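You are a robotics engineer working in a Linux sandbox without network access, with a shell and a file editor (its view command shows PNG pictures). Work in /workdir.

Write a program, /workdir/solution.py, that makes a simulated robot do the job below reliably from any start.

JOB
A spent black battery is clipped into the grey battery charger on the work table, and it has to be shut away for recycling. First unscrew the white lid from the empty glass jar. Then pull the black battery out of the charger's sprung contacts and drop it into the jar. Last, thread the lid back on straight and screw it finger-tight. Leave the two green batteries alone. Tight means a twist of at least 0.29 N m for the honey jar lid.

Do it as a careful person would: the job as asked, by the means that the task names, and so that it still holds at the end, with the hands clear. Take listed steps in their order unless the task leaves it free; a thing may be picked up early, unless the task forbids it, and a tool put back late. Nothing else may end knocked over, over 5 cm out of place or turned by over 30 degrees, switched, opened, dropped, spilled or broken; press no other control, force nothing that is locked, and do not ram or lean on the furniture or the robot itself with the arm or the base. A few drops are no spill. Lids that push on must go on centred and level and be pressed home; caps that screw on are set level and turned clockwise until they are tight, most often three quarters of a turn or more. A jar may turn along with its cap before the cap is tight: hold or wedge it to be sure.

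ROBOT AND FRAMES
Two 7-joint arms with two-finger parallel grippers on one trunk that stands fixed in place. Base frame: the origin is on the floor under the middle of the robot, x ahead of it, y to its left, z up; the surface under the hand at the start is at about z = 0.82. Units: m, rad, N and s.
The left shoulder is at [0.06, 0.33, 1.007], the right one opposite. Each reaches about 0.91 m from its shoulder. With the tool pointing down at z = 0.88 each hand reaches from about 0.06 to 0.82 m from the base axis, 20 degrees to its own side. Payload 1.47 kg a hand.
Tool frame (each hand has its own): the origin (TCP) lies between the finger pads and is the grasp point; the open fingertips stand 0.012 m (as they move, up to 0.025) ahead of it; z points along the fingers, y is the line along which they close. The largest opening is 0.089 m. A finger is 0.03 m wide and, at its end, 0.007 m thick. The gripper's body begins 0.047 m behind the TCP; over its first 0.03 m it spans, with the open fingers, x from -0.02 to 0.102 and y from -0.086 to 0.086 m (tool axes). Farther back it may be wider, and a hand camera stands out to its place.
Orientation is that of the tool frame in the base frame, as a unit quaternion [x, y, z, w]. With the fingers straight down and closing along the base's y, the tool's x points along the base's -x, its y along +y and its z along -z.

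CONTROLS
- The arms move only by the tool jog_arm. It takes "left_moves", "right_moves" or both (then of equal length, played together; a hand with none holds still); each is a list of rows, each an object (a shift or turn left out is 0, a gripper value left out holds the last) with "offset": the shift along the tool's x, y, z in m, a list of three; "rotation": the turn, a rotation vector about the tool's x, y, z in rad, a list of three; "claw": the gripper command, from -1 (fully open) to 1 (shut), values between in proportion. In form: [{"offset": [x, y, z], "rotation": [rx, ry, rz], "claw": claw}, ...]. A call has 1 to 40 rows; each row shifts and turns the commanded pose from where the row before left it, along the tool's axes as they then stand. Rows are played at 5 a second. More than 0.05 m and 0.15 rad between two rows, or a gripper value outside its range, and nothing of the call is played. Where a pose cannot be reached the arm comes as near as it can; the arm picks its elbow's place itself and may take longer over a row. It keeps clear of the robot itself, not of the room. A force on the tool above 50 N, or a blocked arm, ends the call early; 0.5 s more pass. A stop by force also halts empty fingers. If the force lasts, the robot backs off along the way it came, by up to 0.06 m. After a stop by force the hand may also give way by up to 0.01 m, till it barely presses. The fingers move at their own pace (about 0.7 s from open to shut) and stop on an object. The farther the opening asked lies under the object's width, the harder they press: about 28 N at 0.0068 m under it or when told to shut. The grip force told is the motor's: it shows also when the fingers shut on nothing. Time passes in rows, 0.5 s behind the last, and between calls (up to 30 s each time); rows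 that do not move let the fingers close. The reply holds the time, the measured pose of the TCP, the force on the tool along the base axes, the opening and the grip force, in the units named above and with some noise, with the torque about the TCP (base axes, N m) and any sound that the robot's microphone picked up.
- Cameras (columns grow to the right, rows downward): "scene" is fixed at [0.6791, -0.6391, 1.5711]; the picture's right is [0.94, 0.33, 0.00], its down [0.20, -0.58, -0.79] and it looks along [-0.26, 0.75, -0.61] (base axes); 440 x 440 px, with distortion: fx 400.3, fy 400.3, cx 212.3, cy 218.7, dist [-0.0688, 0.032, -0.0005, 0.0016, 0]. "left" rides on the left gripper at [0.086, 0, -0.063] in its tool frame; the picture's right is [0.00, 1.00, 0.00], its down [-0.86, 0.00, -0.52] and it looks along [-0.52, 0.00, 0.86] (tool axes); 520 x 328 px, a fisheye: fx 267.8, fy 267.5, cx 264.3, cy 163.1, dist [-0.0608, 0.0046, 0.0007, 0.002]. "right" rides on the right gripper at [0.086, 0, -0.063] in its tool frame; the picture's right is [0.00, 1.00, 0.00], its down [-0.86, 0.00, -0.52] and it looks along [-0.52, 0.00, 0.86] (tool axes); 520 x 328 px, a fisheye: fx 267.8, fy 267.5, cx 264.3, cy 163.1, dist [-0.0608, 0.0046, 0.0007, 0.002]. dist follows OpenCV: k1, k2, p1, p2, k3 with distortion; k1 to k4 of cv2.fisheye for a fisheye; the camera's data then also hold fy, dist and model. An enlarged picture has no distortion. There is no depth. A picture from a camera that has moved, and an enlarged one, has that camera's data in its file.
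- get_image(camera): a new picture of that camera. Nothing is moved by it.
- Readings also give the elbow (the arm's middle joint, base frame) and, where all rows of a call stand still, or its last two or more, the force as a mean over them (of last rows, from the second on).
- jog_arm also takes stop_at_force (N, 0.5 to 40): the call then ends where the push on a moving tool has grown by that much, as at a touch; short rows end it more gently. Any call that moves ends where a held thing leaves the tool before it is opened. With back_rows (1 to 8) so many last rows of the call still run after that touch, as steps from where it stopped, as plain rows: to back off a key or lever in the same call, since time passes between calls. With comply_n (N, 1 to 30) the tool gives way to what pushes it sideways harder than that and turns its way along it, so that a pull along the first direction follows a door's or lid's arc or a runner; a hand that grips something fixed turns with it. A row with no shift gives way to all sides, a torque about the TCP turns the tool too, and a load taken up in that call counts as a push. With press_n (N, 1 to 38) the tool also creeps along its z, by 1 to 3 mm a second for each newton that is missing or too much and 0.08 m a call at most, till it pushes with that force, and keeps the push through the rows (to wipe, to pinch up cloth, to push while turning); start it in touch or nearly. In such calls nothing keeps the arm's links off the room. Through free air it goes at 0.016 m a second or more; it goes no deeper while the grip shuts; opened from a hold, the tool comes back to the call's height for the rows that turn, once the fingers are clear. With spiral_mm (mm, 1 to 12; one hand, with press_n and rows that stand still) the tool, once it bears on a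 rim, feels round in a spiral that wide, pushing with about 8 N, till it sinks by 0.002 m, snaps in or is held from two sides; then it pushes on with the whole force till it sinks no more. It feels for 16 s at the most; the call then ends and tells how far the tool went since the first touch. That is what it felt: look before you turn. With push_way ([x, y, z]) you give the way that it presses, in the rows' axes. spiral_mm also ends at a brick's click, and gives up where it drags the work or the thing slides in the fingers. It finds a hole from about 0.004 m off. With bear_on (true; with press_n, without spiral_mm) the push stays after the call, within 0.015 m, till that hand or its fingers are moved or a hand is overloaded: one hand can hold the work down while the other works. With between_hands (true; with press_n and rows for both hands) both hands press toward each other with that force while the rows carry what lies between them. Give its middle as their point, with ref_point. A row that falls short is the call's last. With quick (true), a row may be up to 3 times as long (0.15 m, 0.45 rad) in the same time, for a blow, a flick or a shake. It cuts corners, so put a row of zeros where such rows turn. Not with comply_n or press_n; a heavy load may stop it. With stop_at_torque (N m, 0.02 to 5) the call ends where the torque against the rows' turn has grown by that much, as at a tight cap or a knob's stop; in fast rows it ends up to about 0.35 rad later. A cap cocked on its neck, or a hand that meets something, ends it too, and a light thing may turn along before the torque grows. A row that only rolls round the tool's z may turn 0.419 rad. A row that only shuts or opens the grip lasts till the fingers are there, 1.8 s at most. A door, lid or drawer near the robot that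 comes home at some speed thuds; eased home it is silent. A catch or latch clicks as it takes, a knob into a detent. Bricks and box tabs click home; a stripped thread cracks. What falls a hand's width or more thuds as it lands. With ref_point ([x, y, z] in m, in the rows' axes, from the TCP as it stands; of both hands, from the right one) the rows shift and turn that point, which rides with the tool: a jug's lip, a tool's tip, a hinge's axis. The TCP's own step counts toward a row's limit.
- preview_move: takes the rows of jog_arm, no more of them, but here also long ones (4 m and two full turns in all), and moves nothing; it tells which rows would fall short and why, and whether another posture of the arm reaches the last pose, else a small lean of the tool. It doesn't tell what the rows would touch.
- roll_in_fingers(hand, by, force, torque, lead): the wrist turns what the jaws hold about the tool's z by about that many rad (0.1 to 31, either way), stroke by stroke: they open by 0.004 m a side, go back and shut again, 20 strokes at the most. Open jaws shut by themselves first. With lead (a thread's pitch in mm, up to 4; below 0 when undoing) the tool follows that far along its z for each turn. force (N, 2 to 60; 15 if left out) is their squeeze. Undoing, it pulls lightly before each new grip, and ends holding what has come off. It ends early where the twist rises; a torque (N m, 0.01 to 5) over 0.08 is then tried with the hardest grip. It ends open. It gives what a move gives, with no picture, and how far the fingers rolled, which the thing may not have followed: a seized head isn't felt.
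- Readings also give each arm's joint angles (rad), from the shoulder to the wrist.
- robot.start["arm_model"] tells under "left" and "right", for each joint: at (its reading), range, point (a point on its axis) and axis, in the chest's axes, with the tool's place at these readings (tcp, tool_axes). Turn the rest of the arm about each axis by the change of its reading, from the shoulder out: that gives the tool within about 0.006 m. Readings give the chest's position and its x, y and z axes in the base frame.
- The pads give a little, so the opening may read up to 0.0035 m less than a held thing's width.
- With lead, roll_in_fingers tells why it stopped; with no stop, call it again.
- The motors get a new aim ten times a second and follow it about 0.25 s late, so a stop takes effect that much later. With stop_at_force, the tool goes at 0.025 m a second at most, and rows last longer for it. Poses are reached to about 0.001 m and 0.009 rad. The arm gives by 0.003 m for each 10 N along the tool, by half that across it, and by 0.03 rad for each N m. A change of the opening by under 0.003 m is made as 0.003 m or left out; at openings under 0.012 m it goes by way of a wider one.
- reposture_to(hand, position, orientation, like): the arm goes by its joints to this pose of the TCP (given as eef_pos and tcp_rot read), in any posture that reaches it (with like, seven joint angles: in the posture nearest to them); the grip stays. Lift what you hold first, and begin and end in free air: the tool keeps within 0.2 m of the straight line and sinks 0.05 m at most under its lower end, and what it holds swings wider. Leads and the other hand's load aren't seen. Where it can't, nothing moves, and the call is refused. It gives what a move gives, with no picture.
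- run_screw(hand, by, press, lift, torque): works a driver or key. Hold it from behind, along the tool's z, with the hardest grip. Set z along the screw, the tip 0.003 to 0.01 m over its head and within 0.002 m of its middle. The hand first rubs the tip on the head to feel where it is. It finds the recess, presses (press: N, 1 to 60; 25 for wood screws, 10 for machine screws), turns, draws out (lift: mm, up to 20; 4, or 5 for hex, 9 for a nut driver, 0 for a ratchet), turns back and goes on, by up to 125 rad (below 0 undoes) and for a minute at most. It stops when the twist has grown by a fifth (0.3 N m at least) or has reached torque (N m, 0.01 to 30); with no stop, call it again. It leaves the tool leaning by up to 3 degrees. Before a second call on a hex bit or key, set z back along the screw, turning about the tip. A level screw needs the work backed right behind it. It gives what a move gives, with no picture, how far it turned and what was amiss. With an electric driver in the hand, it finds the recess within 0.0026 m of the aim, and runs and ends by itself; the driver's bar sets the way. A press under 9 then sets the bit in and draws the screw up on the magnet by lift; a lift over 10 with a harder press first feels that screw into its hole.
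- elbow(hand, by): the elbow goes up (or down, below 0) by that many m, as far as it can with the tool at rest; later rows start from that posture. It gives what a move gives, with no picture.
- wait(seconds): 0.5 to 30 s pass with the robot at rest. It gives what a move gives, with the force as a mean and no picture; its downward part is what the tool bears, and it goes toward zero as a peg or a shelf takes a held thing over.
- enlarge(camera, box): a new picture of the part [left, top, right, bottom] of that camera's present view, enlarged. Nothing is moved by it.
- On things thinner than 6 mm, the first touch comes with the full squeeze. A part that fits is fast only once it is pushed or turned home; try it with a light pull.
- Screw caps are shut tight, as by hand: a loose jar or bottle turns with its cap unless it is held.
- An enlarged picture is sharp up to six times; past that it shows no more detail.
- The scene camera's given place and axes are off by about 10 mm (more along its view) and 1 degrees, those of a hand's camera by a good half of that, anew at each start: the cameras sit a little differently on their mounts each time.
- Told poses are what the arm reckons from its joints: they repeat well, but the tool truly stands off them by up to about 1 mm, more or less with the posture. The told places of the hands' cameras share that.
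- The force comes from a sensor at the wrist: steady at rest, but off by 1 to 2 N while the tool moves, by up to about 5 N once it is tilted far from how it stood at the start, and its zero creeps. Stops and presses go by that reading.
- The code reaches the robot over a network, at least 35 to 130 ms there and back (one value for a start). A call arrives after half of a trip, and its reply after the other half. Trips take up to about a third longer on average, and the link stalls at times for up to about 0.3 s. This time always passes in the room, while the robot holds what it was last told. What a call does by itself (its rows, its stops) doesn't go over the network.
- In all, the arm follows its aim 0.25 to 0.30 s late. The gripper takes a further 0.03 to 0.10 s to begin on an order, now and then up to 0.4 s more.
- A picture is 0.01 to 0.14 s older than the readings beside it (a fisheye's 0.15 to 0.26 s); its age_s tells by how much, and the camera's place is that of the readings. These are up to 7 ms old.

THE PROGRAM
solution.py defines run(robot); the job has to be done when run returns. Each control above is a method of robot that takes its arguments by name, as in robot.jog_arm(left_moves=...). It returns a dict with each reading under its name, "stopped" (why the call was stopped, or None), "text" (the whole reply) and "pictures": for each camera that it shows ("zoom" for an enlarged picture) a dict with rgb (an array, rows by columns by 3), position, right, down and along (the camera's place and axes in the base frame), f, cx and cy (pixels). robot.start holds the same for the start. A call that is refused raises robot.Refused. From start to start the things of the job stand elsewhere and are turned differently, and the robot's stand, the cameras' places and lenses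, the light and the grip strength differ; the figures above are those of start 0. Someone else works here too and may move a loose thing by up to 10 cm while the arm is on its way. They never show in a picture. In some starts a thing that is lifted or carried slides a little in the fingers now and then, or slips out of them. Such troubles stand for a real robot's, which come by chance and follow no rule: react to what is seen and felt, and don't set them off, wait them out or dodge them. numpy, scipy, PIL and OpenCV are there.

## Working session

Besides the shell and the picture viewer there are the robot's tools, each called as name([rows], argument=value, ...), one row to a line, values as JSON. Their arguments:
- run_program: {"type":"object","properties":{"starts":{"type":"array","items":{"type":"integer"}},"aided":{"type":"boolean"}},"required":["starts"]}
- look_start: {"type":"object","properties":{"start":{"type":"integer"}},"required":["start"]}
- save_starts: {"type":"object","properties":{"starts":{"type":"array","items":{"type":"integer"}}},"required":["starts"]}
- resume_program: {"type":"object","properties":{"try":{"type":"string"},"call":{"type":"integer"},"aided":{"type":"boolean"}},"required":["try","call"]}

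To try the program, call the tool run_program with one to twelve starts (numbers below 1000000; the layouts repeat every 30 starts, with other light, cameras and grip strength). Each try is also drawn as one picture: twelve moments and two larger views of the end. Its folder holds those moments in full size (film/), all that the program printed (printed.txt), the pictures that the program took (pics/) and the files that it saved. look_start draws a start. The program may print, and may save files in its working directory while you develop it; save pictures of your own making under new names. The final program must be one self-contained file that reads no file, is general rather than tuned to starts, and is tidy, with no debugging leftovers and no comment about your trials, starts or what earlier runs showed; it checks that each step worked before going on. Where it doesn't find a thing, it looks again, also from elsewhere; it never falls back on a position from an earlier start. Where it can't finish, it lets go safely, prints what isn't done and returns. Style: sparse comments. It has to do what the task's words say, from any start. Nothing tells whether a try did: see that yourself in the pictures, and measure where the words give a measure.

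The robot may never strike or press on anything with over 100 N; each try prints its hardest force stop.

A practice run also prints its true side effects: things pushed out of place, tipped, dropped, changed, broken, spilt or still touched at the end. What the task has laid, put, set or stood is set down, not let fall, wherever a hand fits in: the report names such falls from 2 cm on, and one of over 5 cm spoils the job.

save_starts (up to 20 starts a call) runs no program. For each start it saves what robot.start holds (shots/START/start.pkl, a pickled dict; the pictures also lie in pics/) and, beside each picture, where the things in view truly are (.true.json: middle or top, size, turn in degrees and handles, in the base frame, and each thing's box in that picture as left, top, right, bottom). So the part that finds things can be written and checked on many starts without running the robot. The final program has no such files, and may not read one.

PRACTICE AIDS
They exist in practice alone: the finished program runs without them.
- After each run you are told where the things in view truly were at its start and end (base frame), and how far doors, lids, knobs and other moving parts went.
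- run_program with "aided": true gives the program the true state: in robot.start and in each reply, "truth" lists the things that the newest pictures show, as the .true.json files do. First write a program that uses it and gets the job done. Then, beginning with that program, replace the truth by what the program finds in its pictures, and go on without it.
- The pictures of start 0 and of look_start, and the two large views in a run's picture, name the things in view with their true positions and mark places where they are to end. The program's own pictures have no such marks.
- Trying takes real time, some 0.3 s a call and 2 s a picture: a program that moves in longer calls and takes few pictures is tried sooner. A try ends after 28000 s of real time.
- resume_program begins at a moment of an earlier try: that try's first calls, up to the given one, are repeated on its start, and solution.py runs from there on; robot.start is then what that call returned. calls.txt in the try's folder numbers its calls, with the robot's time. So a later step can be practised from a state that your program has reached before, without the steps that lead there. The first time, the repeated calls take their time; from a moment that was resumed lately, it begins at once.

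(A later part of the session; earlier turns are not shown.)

run_program(starts=[106,107,108,109,110,111,112,113,114,115], aided=true)

```text
start 106: the program ran to its end; ended at 380 s after 311 calls; force stops 0; side effects: none; picture: runs/017_start106/film.png
truly, at the start (base frame, m): honey jar middle [0.343, -0.122, 0.874], turned 46.0 degrees; alkaline battery middle [0.765, 0.08, 0.853], turned 90.0 degrees; honey jar lid middle [0.343, -0.122, 0.924], turned 46.0 degrees; rechargeable battery middle [0.529, 0.05, 0.827], turned -91.0 degrees; expired library card middle [0.55, 0.16, 0.82], turned -100.0 degrees; rechargeable battery middle [0.574, 0.05, 0.827], turned -98.0 degrees; test bay sprung contact middle [0.635, -0.036, 0.851], slid to -0.0 (shut 0.0, open 0.005); expired pool card middle [0.66, 0.16, 0.82], turned -82.0 degrees
truly, at the end (base frame, m): honey jar middle [0.341, -0.121, 0.874], turned 45.0 degrees; alkaline battery middle [0.336, -0.115, 0.831], turned 48.0 degrees; honey jar lid middle [0.341, -0.121, 0.924], turned 107.0 degrees; coin middle [0.572, -0.47, 0.821], turned -173.0 degrees; coin middle [0.565, -0.529, 0.821], turned 120.0 degrees; permit form middle [0.6, 0.31, 0.82], its own corners [[0.49, 0.377, 0.82], [0.5, 0.229, 0.82], [0.71, 0.244, 0.82], [0.699, 0.391, 0.82]], 100% lying open; mobile phone middle [0.63, -0.35, 0.824], turned -100.0 degrees; coin middle [0.643, -0.469, 0.821], turned 28.0 degrees; coin middle [0.578, -0.58, 0.821], turned 53.0 degrees; coloured pencil middle [0.633, -0.25, 0.824], turned 178.0 degrees; expired library card middle [0.55, 0.16, 0.82], turned -100.0 degrees; coloured pencil middle [0.633, -0.21, 0.824], turned 179.0 degrees; coin middle [0.66,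 -0.511, 0.821], turned -39.0 degrees; card shredder power switch middle [0.79, 0.326, 1.012], slid to 0.0 (shut 0.0, open 0.012); coloured pencil middle [0.633, -0.17, 0.824], turned 179.0 degrees; coin middle [0.647, -0.58, 0.821], turned -106.0 degrees
truly, parts that move: test bay sprung contact slides from 0 (shut) to 5 (open) mm: -0 at the start, -0 to -0 on the way, -0 at the end; card shredder power switch slides from 0 (shut) to 12 (open) mm: 0 at the start, 0 to 0 on the way, 0 at the end; battery tester test button slides from 0 (shut) to 3 (open) mm: -0 at the start, -0 to -0 on the way, -0 at the end; front charging bay sprung contact slides from 0 (shut) to 5 (open) mm: -0 at the start, -0 to -0 on the way, -0 at the end; back charging bay sprung contact slides from 0 (shut) to 5 (open) mm: -0 at the start, -0 to -0 on the way, -0 at the end; shredder bin slides from 0 (shut) to 100 (open) mm: 0 at the start, 0 to 0 on the way, 0 at the end; sharpener shavings drawer slides from 0 (shut) to 45 (open) mm: -0 at the start, -0 to -0 on the way, -0 at the end
The battery is shut in the jar.

start 107: the program ran to its end; ended at 410 s after 346 calls; force stops 0; side effects: none; picture: runs/017_start107/film.png
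truly, at the start (base frame, m): honey jar middle [0.367, -0.063, 0.874], turned 163.0 degrees; alkaline battery middle [0.815, 0.08, 0.853], turned 90.0 degrees; honey jar lid middle [0.367, -0.063, 0.924], turned 163.0 degrees
truly, at the end (base frame, m): honey jar middle [0.367, -0.063, 0.874], turned 163.0 degrees; alkaline battery middle [0.367, -0.063, 0.831], turned 11.0 degrees; honey jar lid middle [0.367, -0.063, 0.924], turned 172.0 degrees; coin middle [0.622, -0.47, 0.821], turned -173.0 degrees; coin middle [0.615, -0.529, 0.821], turned 120.0 degrees; permit form middle [0.65, 0.31, 0.82], its own corners [[0.54, 0.376, 0.82], [0.55, 0.229, 0.82], [0.76, 0.244, 0.82], [0.75, 0.391, 0.82]], 100% lying open; mobile phone middle [0.68, -0.35, 0.824], turned -100.0 degrees; coin middle [0.628, -0.58, 0.821], turned 53.0 degrees; expired library card middle [0.6, 0.16, 0.82], turned -100.0 degrees; coin middle [0.693, -0.469, 0.821], turned 28.0 degrees; coloured pencil middle [0.683, -0.25, 0.824], turned 178.0 degrees
truly, parts that move: test bay sprung contact slides from 0 (shut) to 5 (open) mm: -0 at the start, -0 to -0 on the way, -0 at the end; battery tester test button slides from 0 (shut) to 3 (open) mm: -0 at the start, -0 to -0 on the way, -0 at the end; front charging bay sprung contact slides from 0 (shut) to 5 (open) mm: -0 at the start, -0 to -0 on the way, -0 at the end; back charging bay sprung contact slides from 0 (shut) to 5 (open) mm: -0 at the start, -0 to -0 on the way, -0 at the end; card shredder power switch slides from 0 (shut) to 12 (open) mm: 0 at the start, 0 to 0 on the way, 0 at the end; shredder bin slides from 0 (shut) to 100 (open) mm: 0 at the start, 0 to 0 on the way, 0 at the end; sharpener shavings drawer slides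 from 0 (shut) to 45 (open) mm: -0 at the start, -0 to -0 on the way, -0 at the end
Trouble: the left hand cannot get to its place
Trouble: the left hand lost what it held
The battery is shut in the jar.

start 108: the program ran to its end; ended at 340 s after 310 calls; force stops 0; side effects: none; picture: runs/017_start108/film.png
truly, at the start (base frame, m): honey jar middle [0.534, -0.101, 0.874], turned 102.0 degrees; alkaline battery middle [0.765, 0.08, 0.853], turned 90.0 degrees; honey jar lid middle [0.534, -0.101, 0.924], turned 102.0 degrees; rechargeable battery middle [0.529, 0.05, 0.827], turned -91.0 degrees; expired library card middle [0.55, 0.16, 0.82], turned -100.0 degrees; rechargeable battery middle [0.574, 0.05, 0.827], turned -98.0 degrees; test bay sprung contact middle [0.635, -0.036, 0.851], slid to -0.0 (shut 0.0, open 0.005); expired pool card middle [0.66, 0.16, 0.82], turned -82.0 degrees; coloured pencil middle [0.633, -0.17, 0.824], turned 179.0 degrees; coloured pencil middle [0.633, -0.21, 0.824], turned 179.0 degrees; coloured pencil middle [0.633, -0.25, 0.824], turned 178.0 degrees; permit form middle [0.6, 0.31, 0.82], its own corners [[0.49, 0.377, 0.82], [0.5, 0.229, 0.82], [0.71, 0.244, 0.82], [0.699, 0.391, 0.82]], 100% lying open
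truly, at the end (base frame, m): honey jar middle [0.532, -0.101, 0.874], turned 100.0 degrees; alkaline battery middle [0.537, -0.104, 0.831], turned 74.0 degrees; coin middle [0.572, -0.47, 0.821], turned -173.0 degrees; honey jar lid middle [0.532, -0.101, 0.924], turned 118.0 degrees; coin middle [0.565, -0.529, 0.821], turned 120.0 degrees; permit form middle [0.6, 0.31, 0.82], its own corners [[0.49, 0.377, 0.82], [0.5, 0.229, 0.82], [0.71, 0.244, 0.82], [0.699, 0.391, 0.82]], 100% lying open; mobile phone middle [0.63, -0.35, 0.824], turned -100.0 degrees; coin middle [0.643, -0.469, 0.821], turned 28.0 degrees; coin middle [0.578, -0.58, 0.821], turned 53.0 degrees; coloured pencil middle [0.633, -0.25, 0.824], turned 178.0 degrees; expired library card middle [0.55, 0.16, 0.82], turned -100.0 degrees; coloured pencil middle [0.633, -0.21, 0.824], turned 179.0 degrees; coin middle [0.66, -0.511, 0.821], turned -39.0 degrees; coloured pencil middle [0.633, -0.17, 0.824], turned 179.0 degrees; coin middle [0.647, -0.58, 0.821], turned -106.0 degrees
truly, parts that move: test bay sprung contact slides from 0 (shut) to 5 (open) mm: -0 at the start, -0 to -0 on the way, -0 at the end; card shredder power switch slides from 0 (shut) to 12 (open) mm: 0 at the start, 0 to 0 on the way, 0 at the end; battery tester test button slides from 0 (shut) to 3 (open) mm: -0 at the start, -0 to -0 on the way, -0 at the end; sharpener shavings drawer slides from 0 (shut) to 45 (open) mm: -0 at the start, -0 to -0 on the way, -0 at the end; front charging bay sprung contact slides from 0 (shut) to 5 (open) mm: -0 at the start, -0 to -0 on the way, -0 at the end; back charging bay sprung contact slides from 0 (shut) to 5 (open) mm: -0 at the start, -0 to -0 on the way, -0 at the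 end; shredder bin slides from 0 (shut) to 100 (open) mm: 0 at the start, 0 to 0 on the way, 0 at the end
The battery is shut in the jar.

start 109: the program ran to its end; ended at 345 s after 307 calls; force stops 0; side effects: none; picture: runs/017_start109/film.png
truly, at the start (base frame, m): honey jar middle [0.241, -0.074, 0.874], turned 133.0 degrees; alkaline battery middle [0.715, 0.08, 0.853], turned 90.0 degrees; honey jar lid middle [0.241, -0.074, 0.924], turned 133.0 degrees; rechargeable battery middle [0.479, 0.05, 0.827], turned -91.0 degrees; rechargeable battery middle [0.524, 0.05, 0.827], turned -98.0 degrees; expired library card middle [0.5, 0.16, 0.82], turned -100.0 degrees; test bay sprung contact middle [0.585, -0.036, 0.851], slid to -0.0 (shut 0.0, open 0.005); coloured pencil middle [0.583, -0.21, 0.824], turned 179.0 degrees; expired pool card middle [0.61, 0.16, 0.82], turned -82.0 degrees; coloured pencil middle [0.583, -0.25, 0.824], turned 178.0 degrees; coloured pencil middle [0.583, -0.17, 0.824], turned 179.0 degrees; battery tester test button middle [0.625, -0.06, 0.847], slid to -0.0 (shut 0.0, open 0.003); battery tester middle [0.62, -0.06, 0.838], turned -90.0 degrees
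truly, at the end (base frame, m): honey jar middle [0.241, -0.073, 0.874], turned 132.0 degrees; alkaline battery middle [0.245, -0.077, 0.831], turned -3.0 degrees; coin middle [0.522, -0.47, 0.821], turned -173.0 degrees; permit form middle [0.55, 0.31, 0.82], its own corners [[0.44, 0.377, 0.82], [0.45, 0.229, 0.82], [0.66, 0.244, 0.82], [0.649, 0.391, 0.82]], 100% lying open; mobile phone middle [0.58, -0.35, 0.824], turned -100.0 degrees; coin middle [0.515, -0.529, 0.821], turned 120.0 degrees; coin middle [0.593, -0.469, 0.821], turned 28.0 degrees; coloured pencil middle [0.583, -0.25, 0.824], turned 178.0 degrees; honey jar lid middle [0.241, -0.073, 0.924], turned 162.0 degrees; coin middle [0.528, -0.58, 0.821], turned 53.0 degrees; expired library card middle [0.5, 0.16, 0.82], turned -100.0 degrees; coin middle [0.61, -0.511, 0.821], turned -39.0 degrees; coloured pencil middle [0.583, -0.21, 0.824], turned 179.0 degrees; coloured pencil middle [0.583, -0.17, 0.824], turned 179.0 degrees; coin middle [0.597, -0.58, 0.821], turned -106.0 degrees; tea mug middle [0.541, -0.684, 0.866], turned 120.0 degrees
truly, parts that move: test bay sprung contact slides from 0 (shut) to 5 (open) mm: -0 at the start, -0 to -0 on the way, -0 at the end; battery tester test button slides from 0 (shut) to 3 (open) mm: -0 at the start, -0 to -0 on the way, -0 at the end; card shredder power switch slides from 0 (shut) to 12 (open) mm: 0 at the start, 0 to 0 on the way, 0 at the end; front charging bay sprung contact slides from 0 (shut) to 5 (open) mm: -0 at the start, -0 to -0 on the way, -0 at the end; back charging bay sprung contact slides from 0 (shut) to 5 (open) mm: -0 at the start, -0 to -0 on the way, -0 at the end; shredder bin slides from 0 (shut) to 100 (open) mm: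 0 at the start, 0 to 0 on the way, 0 at the end
The battery is shut in the jar.

start 110: the program ran to its end; ended at 469 s after 410 calls; force stops 0; side effects: none; picture: runs/017_start110/film.png
truly, at the start (base frame, m): honey jar middle [0.291, 0.066, 0.874], turned 33.0 degrees; alkaline battery middle [0.715, 0.13, 0.853], turned 90.0 degrees; honey jar lid middle [0.291, 0.066, 0.924], turned 33.0 degrees; rechargeable battery middle [0.479, 0.1, 0.827], turned -91.0 degrees; expired library card middle [0.5, 0.21, 0.82], turned -100.0 degrees; rechargeable battery middle [0.524, 0.1, 0.827], turned -98.0 degrees; coloured pencil middle [0.583, -0.12, 0.824], turned 179.0 degrees; battery tester test button middle [0.625, -0.01, 0.847], slid to -0.0 (shut 0.0, open 0.003); coloured pencil middle [0.583, -0.16, 0.824], turned 179.0 degrees; battery tester middle [0.62, -0.01, 0.838], turned -90.0 degrees
truly, at the end (base frame, m): honey jar middle [0.291, 0.066, 0.874], turned 34.0 degrees; alkaline battery middle [0.292, 0.065, 0.831], turned 100.0 degrees; coin middle [0.522, -0.42, 0.821], turned -173.0 degrees; coin middle [0.515, -0.479, 0.821], turned 120.0 degrees; permit form middle [0.55, 0.36, 0.82], its own corners [[0.44, 0.427, 0.82], [0.45, 0.279, 0.82], [0.66, 0.294, 0.82], [0.649, 0.441, 0.82]], 100% lying open; coin middle [0.528, -0.53, 0.821], turned 53.0 degrees; mobile phone middle [0.58, -0.3, 0.824], turned -100.0 degrees; expired library card middle [0.5, 0.21, 0.82], turned -100.0 degrees; coin middle [0.593, -0.419, 0.821], turned 28.0 degrees; honey jar lid middle [0.291, 0.066, 0.924], turned 67.0 degrees; card shredder power switch middle [0.74, 0.376, 1.012], slid to 0.0 (shut 0.0, open 0.012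); coin middle [0.61, -0.461, 0.821], turned -39.0 degrees; coin middle [0.597, -0.53, 0.821], turned -106.0 degrees; coloured pencil middle [0.583, -0.2, 0.824], turned 178.0 degrees; tea mug middle [0.541, -0.634, 0.866], turned 120.0 degrees; rechargeable battery middle [0.479, 0.1, 0.827], turned -91.0 degrees
truly, parts that move: battery tester test button slides from 0 (shut) to 3 (open) mm: -0 at the start, -0 to -0 on the way, -0 at the end; card shredder power switch slides from 0 (shut) to 12 (open) mm: 0 at the start, 0 to 0 on the way, 0 at the end; test bay sprung contact slides from 0 (shut) to 5 (open) mm: -0 at the start, -0 to -0 on the way, -0 at the end; front charging bay sprung contact slides from 0 (shut) to 5 (open) mm: -0 at the start, -0 to -0 on the way, -0 at the end; back charging bay sprung contact slides from 0 (shut) to 5 (open) mm: -0 at the start, -0 to -0 on the way, -0 at the end; sharpener shavings drawer slides from 0 (shut) to 45 (open) mm: -0 at the start, -0 to -0 on the way, -0 at the end; shredder bin slides from 0 (shut) to 100 (open) mm: 0 at the start, 0 to 0 on the way, 0 at the end
The battery is shut in the jar.

start 111: the program ran to its end; ended at 429 s after 375 calls; force stops 0; side effects: none; picture: runs/017_start111/film.png
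truly, at the start (base frame, m): honey jar middle [0.336, 0.067, 0.874], turned 10.0 degrees; alkaline battery middle [0.815, 0.13, 0.853], turned 90.0 degrees; honey jar lid middle [0.336, 0.067, 0.924], turned 10.0 degrees
truly, at the end (base frame, m): honey jar middle [0.338, 0.066, 0.874], turned 10.0 degrees; alkaline battery middle [0.342, 0.062, 0.831], turned 53.0 degrees; honey jar lid middle [0.338, 0.066, 0.924], turned 25.0 degrees; coin middle [0.622, -0.42, 0.821], turned -173.0 degrees; coin middle [0.615, -0.479, 0.821], turned 120.0 degrees; permit form middle [0.65, 0.36, 0.82], its own corners [[0.54, 0.426, 0.82], [0.55, 0.279, 0.82], [0.76, 0.294, 0.82], [0.75, 0.441, 0.82]], 100% lying open; expired library card middle [0.6, 0.21, 0.82], turned -100.0 degrees; coin middle [0.628, -0.53, 0.821], turned 53.0 degrees; mobile phone middle [0.68, -0.3, 0.824], turned -100.0 degrees; coin middle [0.693, -0.419, 0.821], turned 28.0 degrees
truly, parts that move: test bay sprung contact slides from 0 (shut) to 5 (open) mm: -0 at the start, -0 to -0 on the way, -0 at the end; battery tester test button slides from 0 (shut) to 3 (open) mm: -0 at the start, -0 to -0 on the way, -0 at the end; front charging bay sprung contact slides from 0 (shut) to 5 (open) mm: -0 at the start, -0 to -0 on the way, -0 at the end; back charging bay sprung contact slides from 0 (shut) to 5 (open) mm: -0 at the start, -0 to -0 on the way, -0 at the end; card shredder power switch slides from 0 (shut) to 12 (open) mm: 0 at the start, 0 to 0 on the way, 0 at the end; shredder bin slides from 0 (shut) to 100 (open) mm: 0 at the start, 0 to 0 on the way, 0 at the end; sharpener shavings drawer slides from 0 (shut) to 45 (open) mm: -0 at the start, -0 to -0 on the way, -0 at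 the end
The battery is shut in the jar.

start 112: the program ran to its end; ended at 308 s after 323 calls; force stops 0; side effects: cell was pushed out of place; picture: runs/017_start112/film.png
truly, at the start (base frame, m): honey jar middle [0.456, -0.192, 0.874], turned 159.0 degrees; alkaline battery middle [0.765, 0.08, 0.853], turned 90.0 degrees; honey jar lid middle [0.456, -0.192, 0.924], turned 159.0 degrees
truly, at the end (base frame, m): honey jar middle [0.455, -0.192, 0.874], turned 158.0 degrees; alkaline battery middle [0.561, 0.056, 0.827], turned 87.0 degrees; honey jar lid middle [0.4, -0.341, 0.827], turned 91.0 degrees; coin middle [0.572, -0.47, 0.821], turned -173.0 degrees; coin middle [0.565, -0.529, 0.821], turned 120.0 degrees; permit form middle [0.6, 0.31, 0.82], its own corners [[0.49, 0.376, 0.82], [0.5, 0.229, 0.82], [0.71, 0.244, 0.82], [0.7, 0.391, 0.82]], 100% lying open; mobile phone middle [0.63, -0.35, 0.824], turned -100.0 degrees; coin middle [0.643, -0.469, 0.821], turned 28.0 degrees; coin middle [0.578, -0.58, 0.821], turned 53.0 degrees; coloured pencil middle [0.633, -0.25, 0.824], turned 178.0 degrees; expired library card middle [0.55, 0.16, 0.82], turned -100.0 degrees; coloured pencil middle [0.633, -0.21, 0.824], turned 179.0 degrees; coin middle [0.66, -0.511, 0.821], turned -39.0 degrees; card shredder power switch middle [0.79, 0.326, 1.012], slid to 0.0 (shut 0.0, open 0.012); coloured pencil middle [0.633, -0.17, 0.824], turned 179.0 degrees; coin middle [0.647, -0.58, 0.821], turned -106.0 degrees
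truly, parts that move: card shredder power switch slides from 0 (shut) to 12 (open) mm: 0 at the start, 0 to 0 on the way, 0 at the end; test bay sprung contact slides from 0 (shut) to 5 (open) mm: -0 at the start, -0 to -0 on the way, -0 at the end; battery tester test button slides from 0 (shut) to 3 (open) mm: -0 at the start, -0 to -0 on the way, -0 at the end; front charging bay sprung contact slides from 0 (shut) to 5 (open) mm: -0 at the start, -0 to -0 on the way, -0 at the end; back charging bay sprung contact slides from 0 (shut) to 5 (open) mm: -0 at the start, -0 to -0 on the way, -0 at the end; shredder bin slides from 0 (shut) to 100 (open) mm: 0 at the start, 0 to 0 on the way, 0 at the end; sharpener shavings drawer slides from 0 (shut) to 45 (open) mm: -0 at the start, -0 to -0 on the way, -0 at the end
Trouble: the left hand lost what it held
Trouble: the battery is not where it was
Trouble: the left fingers closed to 0.0 m
Trouble: the battery is not where it was
Trouble: the battery is not where it was
Not done: dropping the battery into the jar, screwing the lid on

start 113: the program ran to its end; ended at 437 s after 390 calls; force stops 0; side effects: none; picture: runs/017_start113/film.png
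truly, at the start (base frame, m): honey jar middle [0.401, 0.106, 0.874], turned 175.0 degrees; alkaline battery middle [0.715, 0.08, 0.853], turned 90.0 degrees; honey jar lid middle [0.401, 0.106, 0.924], turned 175.0 degrees; expired library card middle [0.5, 0.16, 0.82], turned -100.0 degrees; rechargeable battery middle [0.479, 0.05, 0.827], turned -91.0 degrees; test bay sprung contact middle [0.585, -0.036, 0.851], slid to -0.0 (shut 0.0, open 0.005); permit form middle [0.55, 0.31, 0.82], its own corners [[0.44, 0.376, 0.82], [0.45, 0.229, 0.82], [0.66, 0.244, 0.82], [0.65, 0.391, 0.82]], 100% lying open; rechargeable battery middle [0.524, 0.05, 0.827], turned -98.0 degrees; battery tester test button middle [0.625, -0.06, 0.847], slid to -0.0 (shut 0.0, open 0.003); coloured pencil middle [0.583, -0.17, 0.824], turned 179.0 degrees; coloured pencil middle [0.583, -0.21, 0.824], turned 179.0 degrees; battery tester middle [0.62, -0.06, 0.838], turned -90.0 degrees; expired pool card middle [0.61, 0.16, 0.82], turned -82.0 degrees; coloured pencil middle [0.583, -0.25, 0.824], turned 178.0 degrees; card shredder power switch middle [0.74, 0.326, 1.012], slid to 0.0 (shut 0.0, open 0.012)
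truly, at the end (base frame, m): honey jar middle [0.403, 0.106, 0.874], turned 177.0 degrees; alkaline battery middle [0.4, 0.106, 0.831], turned 82.0 degrees; honey jar lid middle [0.403, 0.106, 0.924], turned -178.0 degrees; coin middle [0.522, -0.47, 0.821], turned -173.0 degrees; permit form middle [0.55, 0.31, 0.82], its own corners [[0.44, 0.376, 0.82], [0.45, 0.229, 0.82], [0.66, 0.244, 0.82], [0.65, 0.391, 0.82]], 100% lying open; mobile phone middle [0.58, -0.35, 0.824], turned -100.0 degrees; coin middle [0.515, -0.529, 0.821], turned 120.0 degrees; coin middle [0.593, -0.469, 0.821], turned 28.0 degrees; coloured pencil middle [0.583, -0.25, 0.824], turned 178.0 degrees; card shredder power switch middle [0.74, 0.326, 1.012], slid to 0.0 (shut 0.0, open 0.012); coin middle [0.528, -0.58, 0.821], turned 53.0 degrees; expired library card middle [0.5, 0.16, 0.82], turned -100.0 degrees; coloured pencil middle [0.583, -0.21, 0.824], turned 179.0 degrees; coin middle [0.61, -0.511, 0.821], turned -39.0 degrees; coloured pencil middle [0.583, -0.17, 0.824], turned 179.0 degrees; coin middle [0.597, -0.58, 0.821], turned -106.0 degrees
truly, parts that move: test bay sprung contact slides from 0 (shut) to 5 (open) mm: -0 at the start, -0 to -0 on the way, -0 at the end; battery tester test button slides from 0 (shut) to 3 (open) mm: -0 at the start, -0 to -0 on the way, -0 at the end; card shredder power switch slides from 0 (shut) to 12 (open) mm: 0 at the start, 0 to 0 on the way, 0 at the end; front charging bay sprung contact slides from 0 (shut) to 5 (open) mm: -0 at the start, -0 to -0 on the way, -0 at the end; back charging bay sprung contact slides from 0 (shut) to 5 (open) mm: -0 at the start, -0 to -0 on the way, -0 at the end; shredder bin slides from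 0 (shut) to 100 (open) mm: 0 at the start, 0 to 0 on the way, 0 at the end
The battery is shut in the jar.

start 114: the program ran to its end; ended at 344 s after 333 calls; force stops 0; side effects: cell is still touched; picture: runs/017_start114/film.png
truly, at the start (base frame, m): honey jar middle [0.442, 0.135, 0.874], turned 13.0 degrees; alkaline battery middle [0.815, 0.03, 0.853], turned 90.0 degrees; honey jar lid middle [0.442, 0.135, 0.924], turned 13.0 degrees; rechargeable battery middle [0.579, 0.0, 0.827], turned -91.0 degrees; rechargeable battery middle [0.624, 0.0, 0.827], turned -98.0 degrees
truly, at the end (base frame, m): honey jar middle [0.441, 0.136, 0.874], turned 12.0 degrees; alkaline battery middle [0.726, 0.003, 0.951], turned 90.0 degrees; test bay sprung contact middle [0.685, -0.086, 0.851], slid to -0.0 (shut 0.0, open 0.005); battery tester test button middle [0.725, -0.11, 0.847], slid to -0.0 (shut 0.0, open 0.003); rechargeable battery middle [0.624, 0.0, 0.827], turned -98.0 degrees; front charging bay sprung contact middle [0.838, 0.055, 0.853], slid to -0.0 (shut 0.0, open 0.005); battery tester middle [0.72, -0.11, 0.838], turned -90.0 degrees; expired pool card middle [0.71, 0.11, 0.82], turned -82.0 degrees; rechargeable battery middle [0.579, 0.0, 0.827], turned -91.0 degrees; battery charger middle [0.872, 0.031, 0.839], turned -90.0 degrees; back charging bay sprung contact middle [0.893, 0.055, 0.853], slid to -0.0 (shut 0.0, open 0.005); expired library card middle [0.6, 0.11, 0.82], turned -100.0 degrees; coloured pencil middle [0.683, -0.22, 0.824], turned 179.0 degrees; coloured pencil middle [0.683, -0.26, 0.824], turned 179.0 degrees; card shredder power switch middle [0.84, 0.276, 1.012], slid to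 0.0 (shut 0.0, open 0.012); card shredder middle [0.89, 0.25, 0.912], turned -90.0 degrees
truly, parts that move: test bay sprung contact slides from 0 (shut) to 5 (open) mm: -0 at the start, -0 to -0 on the way, -0 at the end; battery tester test button slides from 0 (shut) to 3 (open) mm: -0 at the start, -0 to -0 on the way, -0 at the end; front charging bay sprung contact slides from 0 (shut) to 5 (open) mm: -0 at the start, -0 to -0 on the way, -0 at the end; card shredder power switch slides from 0 (shut) to 12 (open) mm: 0 at the start, 0 to 0 on the way, 0 at the end; shredder bin slides from 0 (shut) to 100 (open) mm: 0 at the start, 0 to 0 on the way, 0 at the end; back charging bay sprung contact slides from 0 (shut) to 5 (open) mm: -0 at the start, -0 to -0 on the way, -0 at the end; sharpener shavings drawer slides from 0 (shut) to 45 (open) mm: -0 at the start, -0 to -0 on the way, -0 at the end
Trouble: the left hand cannot get to its place
Trouble: the right hand cannot get to its place
Trouble: the right hand cannot get to its place
Trouble: the right hand cannot get to its place
Trouble: the right hand cannot get to its place
Trouble: the left hand cannot get to its place
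Trouble: the left hand cannot get to its place
Trouble: the left hand cannot get to its place
Trouble: the left hand cannot get to its place
Trouble: the left hand cannot get to its place
Not done: dropping the battery into the jar, screwing the lid on, clearing the hands

start 115: the program ran to its end; ended at 338 s after 314 calls; force stops 0; side effects: none; picture: runs/017_start115/film.png
truly, at the start (base frame, m): honey jar middle [0.331, -0.089, 0.874], turned 132.0 degrees; alkaline battery middle [0.715, 0.13, 0.853], turned 90.0 degrees; honey jar lid middle [0.331, -0.089, 0.924], turned 132.0 degrees; rechargeable battery middle [0.479, 0.1, 0.827], turned -91.0 degrees; expired library card middle [0.5, 0.21, 0.82], turned -100.0 degrees; rechargeable battery middle [0.524, 0.1, 0.827], turned -98.0 degrees; coloured pencil middle [0.583, -0.16, 0.824], turned 179.0 degrees; coloured pencil middle [0.583, -0.2, 0.824], turned 178.0 degrees; coloured pencil middle [0.583, -0.12, 0.824], turned 179.0 degrees; mobile phone middle [0.58, -0.3, 0.824], turned -100.0 degrees
truly, at the end (base frame, m): honey jar middle [0.329, -0.088, 0.874], turned 130.0 degrees; alkaline battery middle [0.329, -0.083, 0.831], turned 94.0 degrees; coin middle [0.522, -0.42, 0.821], turned -173.0 degrees; coin middle [0.515, -0.479, 0.821], turned 120.0 degrees; permit form middle [0.55, 0.36, 0.82], its own corners [[0.44, 0.427, 0.82], [0.45, 0.279, 0.82], [0.66, 0.294, 0.82], [0.649, 0.441, 0.82]], 100% lying open; honey jar lid middle [0.329, -0.088, 0.924], turned 159.0 degrees; coin middle [0.528, -0.53, 0.821], turned 53.0 degrees; mobile phone middle [0.58, -0.3, 0.824], turned -100.0 degrees; coin middle [0.593, -0.419, 0.821], turned 28.0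 degrees; expired library card middle [0.5, 0.21, 0.82], turned -100.0 degrees; coin middle [0.61, -0.461, 0.821], turned -39.0 degrees; coin middle [0.597, -0.53, 0.821], turned -106.0 degrees; coloured pencil middle [0.583, -0.2, 0.824], turned 178.0 degrees; tea mug middle [0.541, -0.634, 0.866], turned 120.0 degrees; rechargeable battery middle [0.479, 0.1, 0.827], turned -91.0 degrees; expired pool card middle [0.61, 0.21, 0.82], turned -82.0 degrees
truly, parts that move: card shredder power switch slides from 0 (shut) to 12 (open) mm: 0 at the start, 0 to 0 on the way, 0 at the end; battery tester test button slides from 0 (shut) to 3 (open) mm: -0 at the start, -0 to -0 on the way, -0 at the end; test bay sprung contact slides from 0 (shut) to 5 (open) mm: -0 at the start, -0 to -0 on the way, -0 at the end; front charging bay sprung contact slides from 0 (shut) to 5 (open) mm: -0 at the start, -0 to -0 on the way, -0 at the end; back charging bay sprung contact slides from 0 (shut) to 5 (open) mm: -0 at the start, -0 to -0 on the way, -0 at the end; sharpener shavings drawer slides from 0 (shut) to 45 (open) mm: -0 at the start, -0 to -0 on the way, -0 at the end; shredder bin slides from 0 (shut) to 100 (open) mm: 0 at the start, 0 to 0 on the way, 0 at the end
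The battery is shut in the jar.
```

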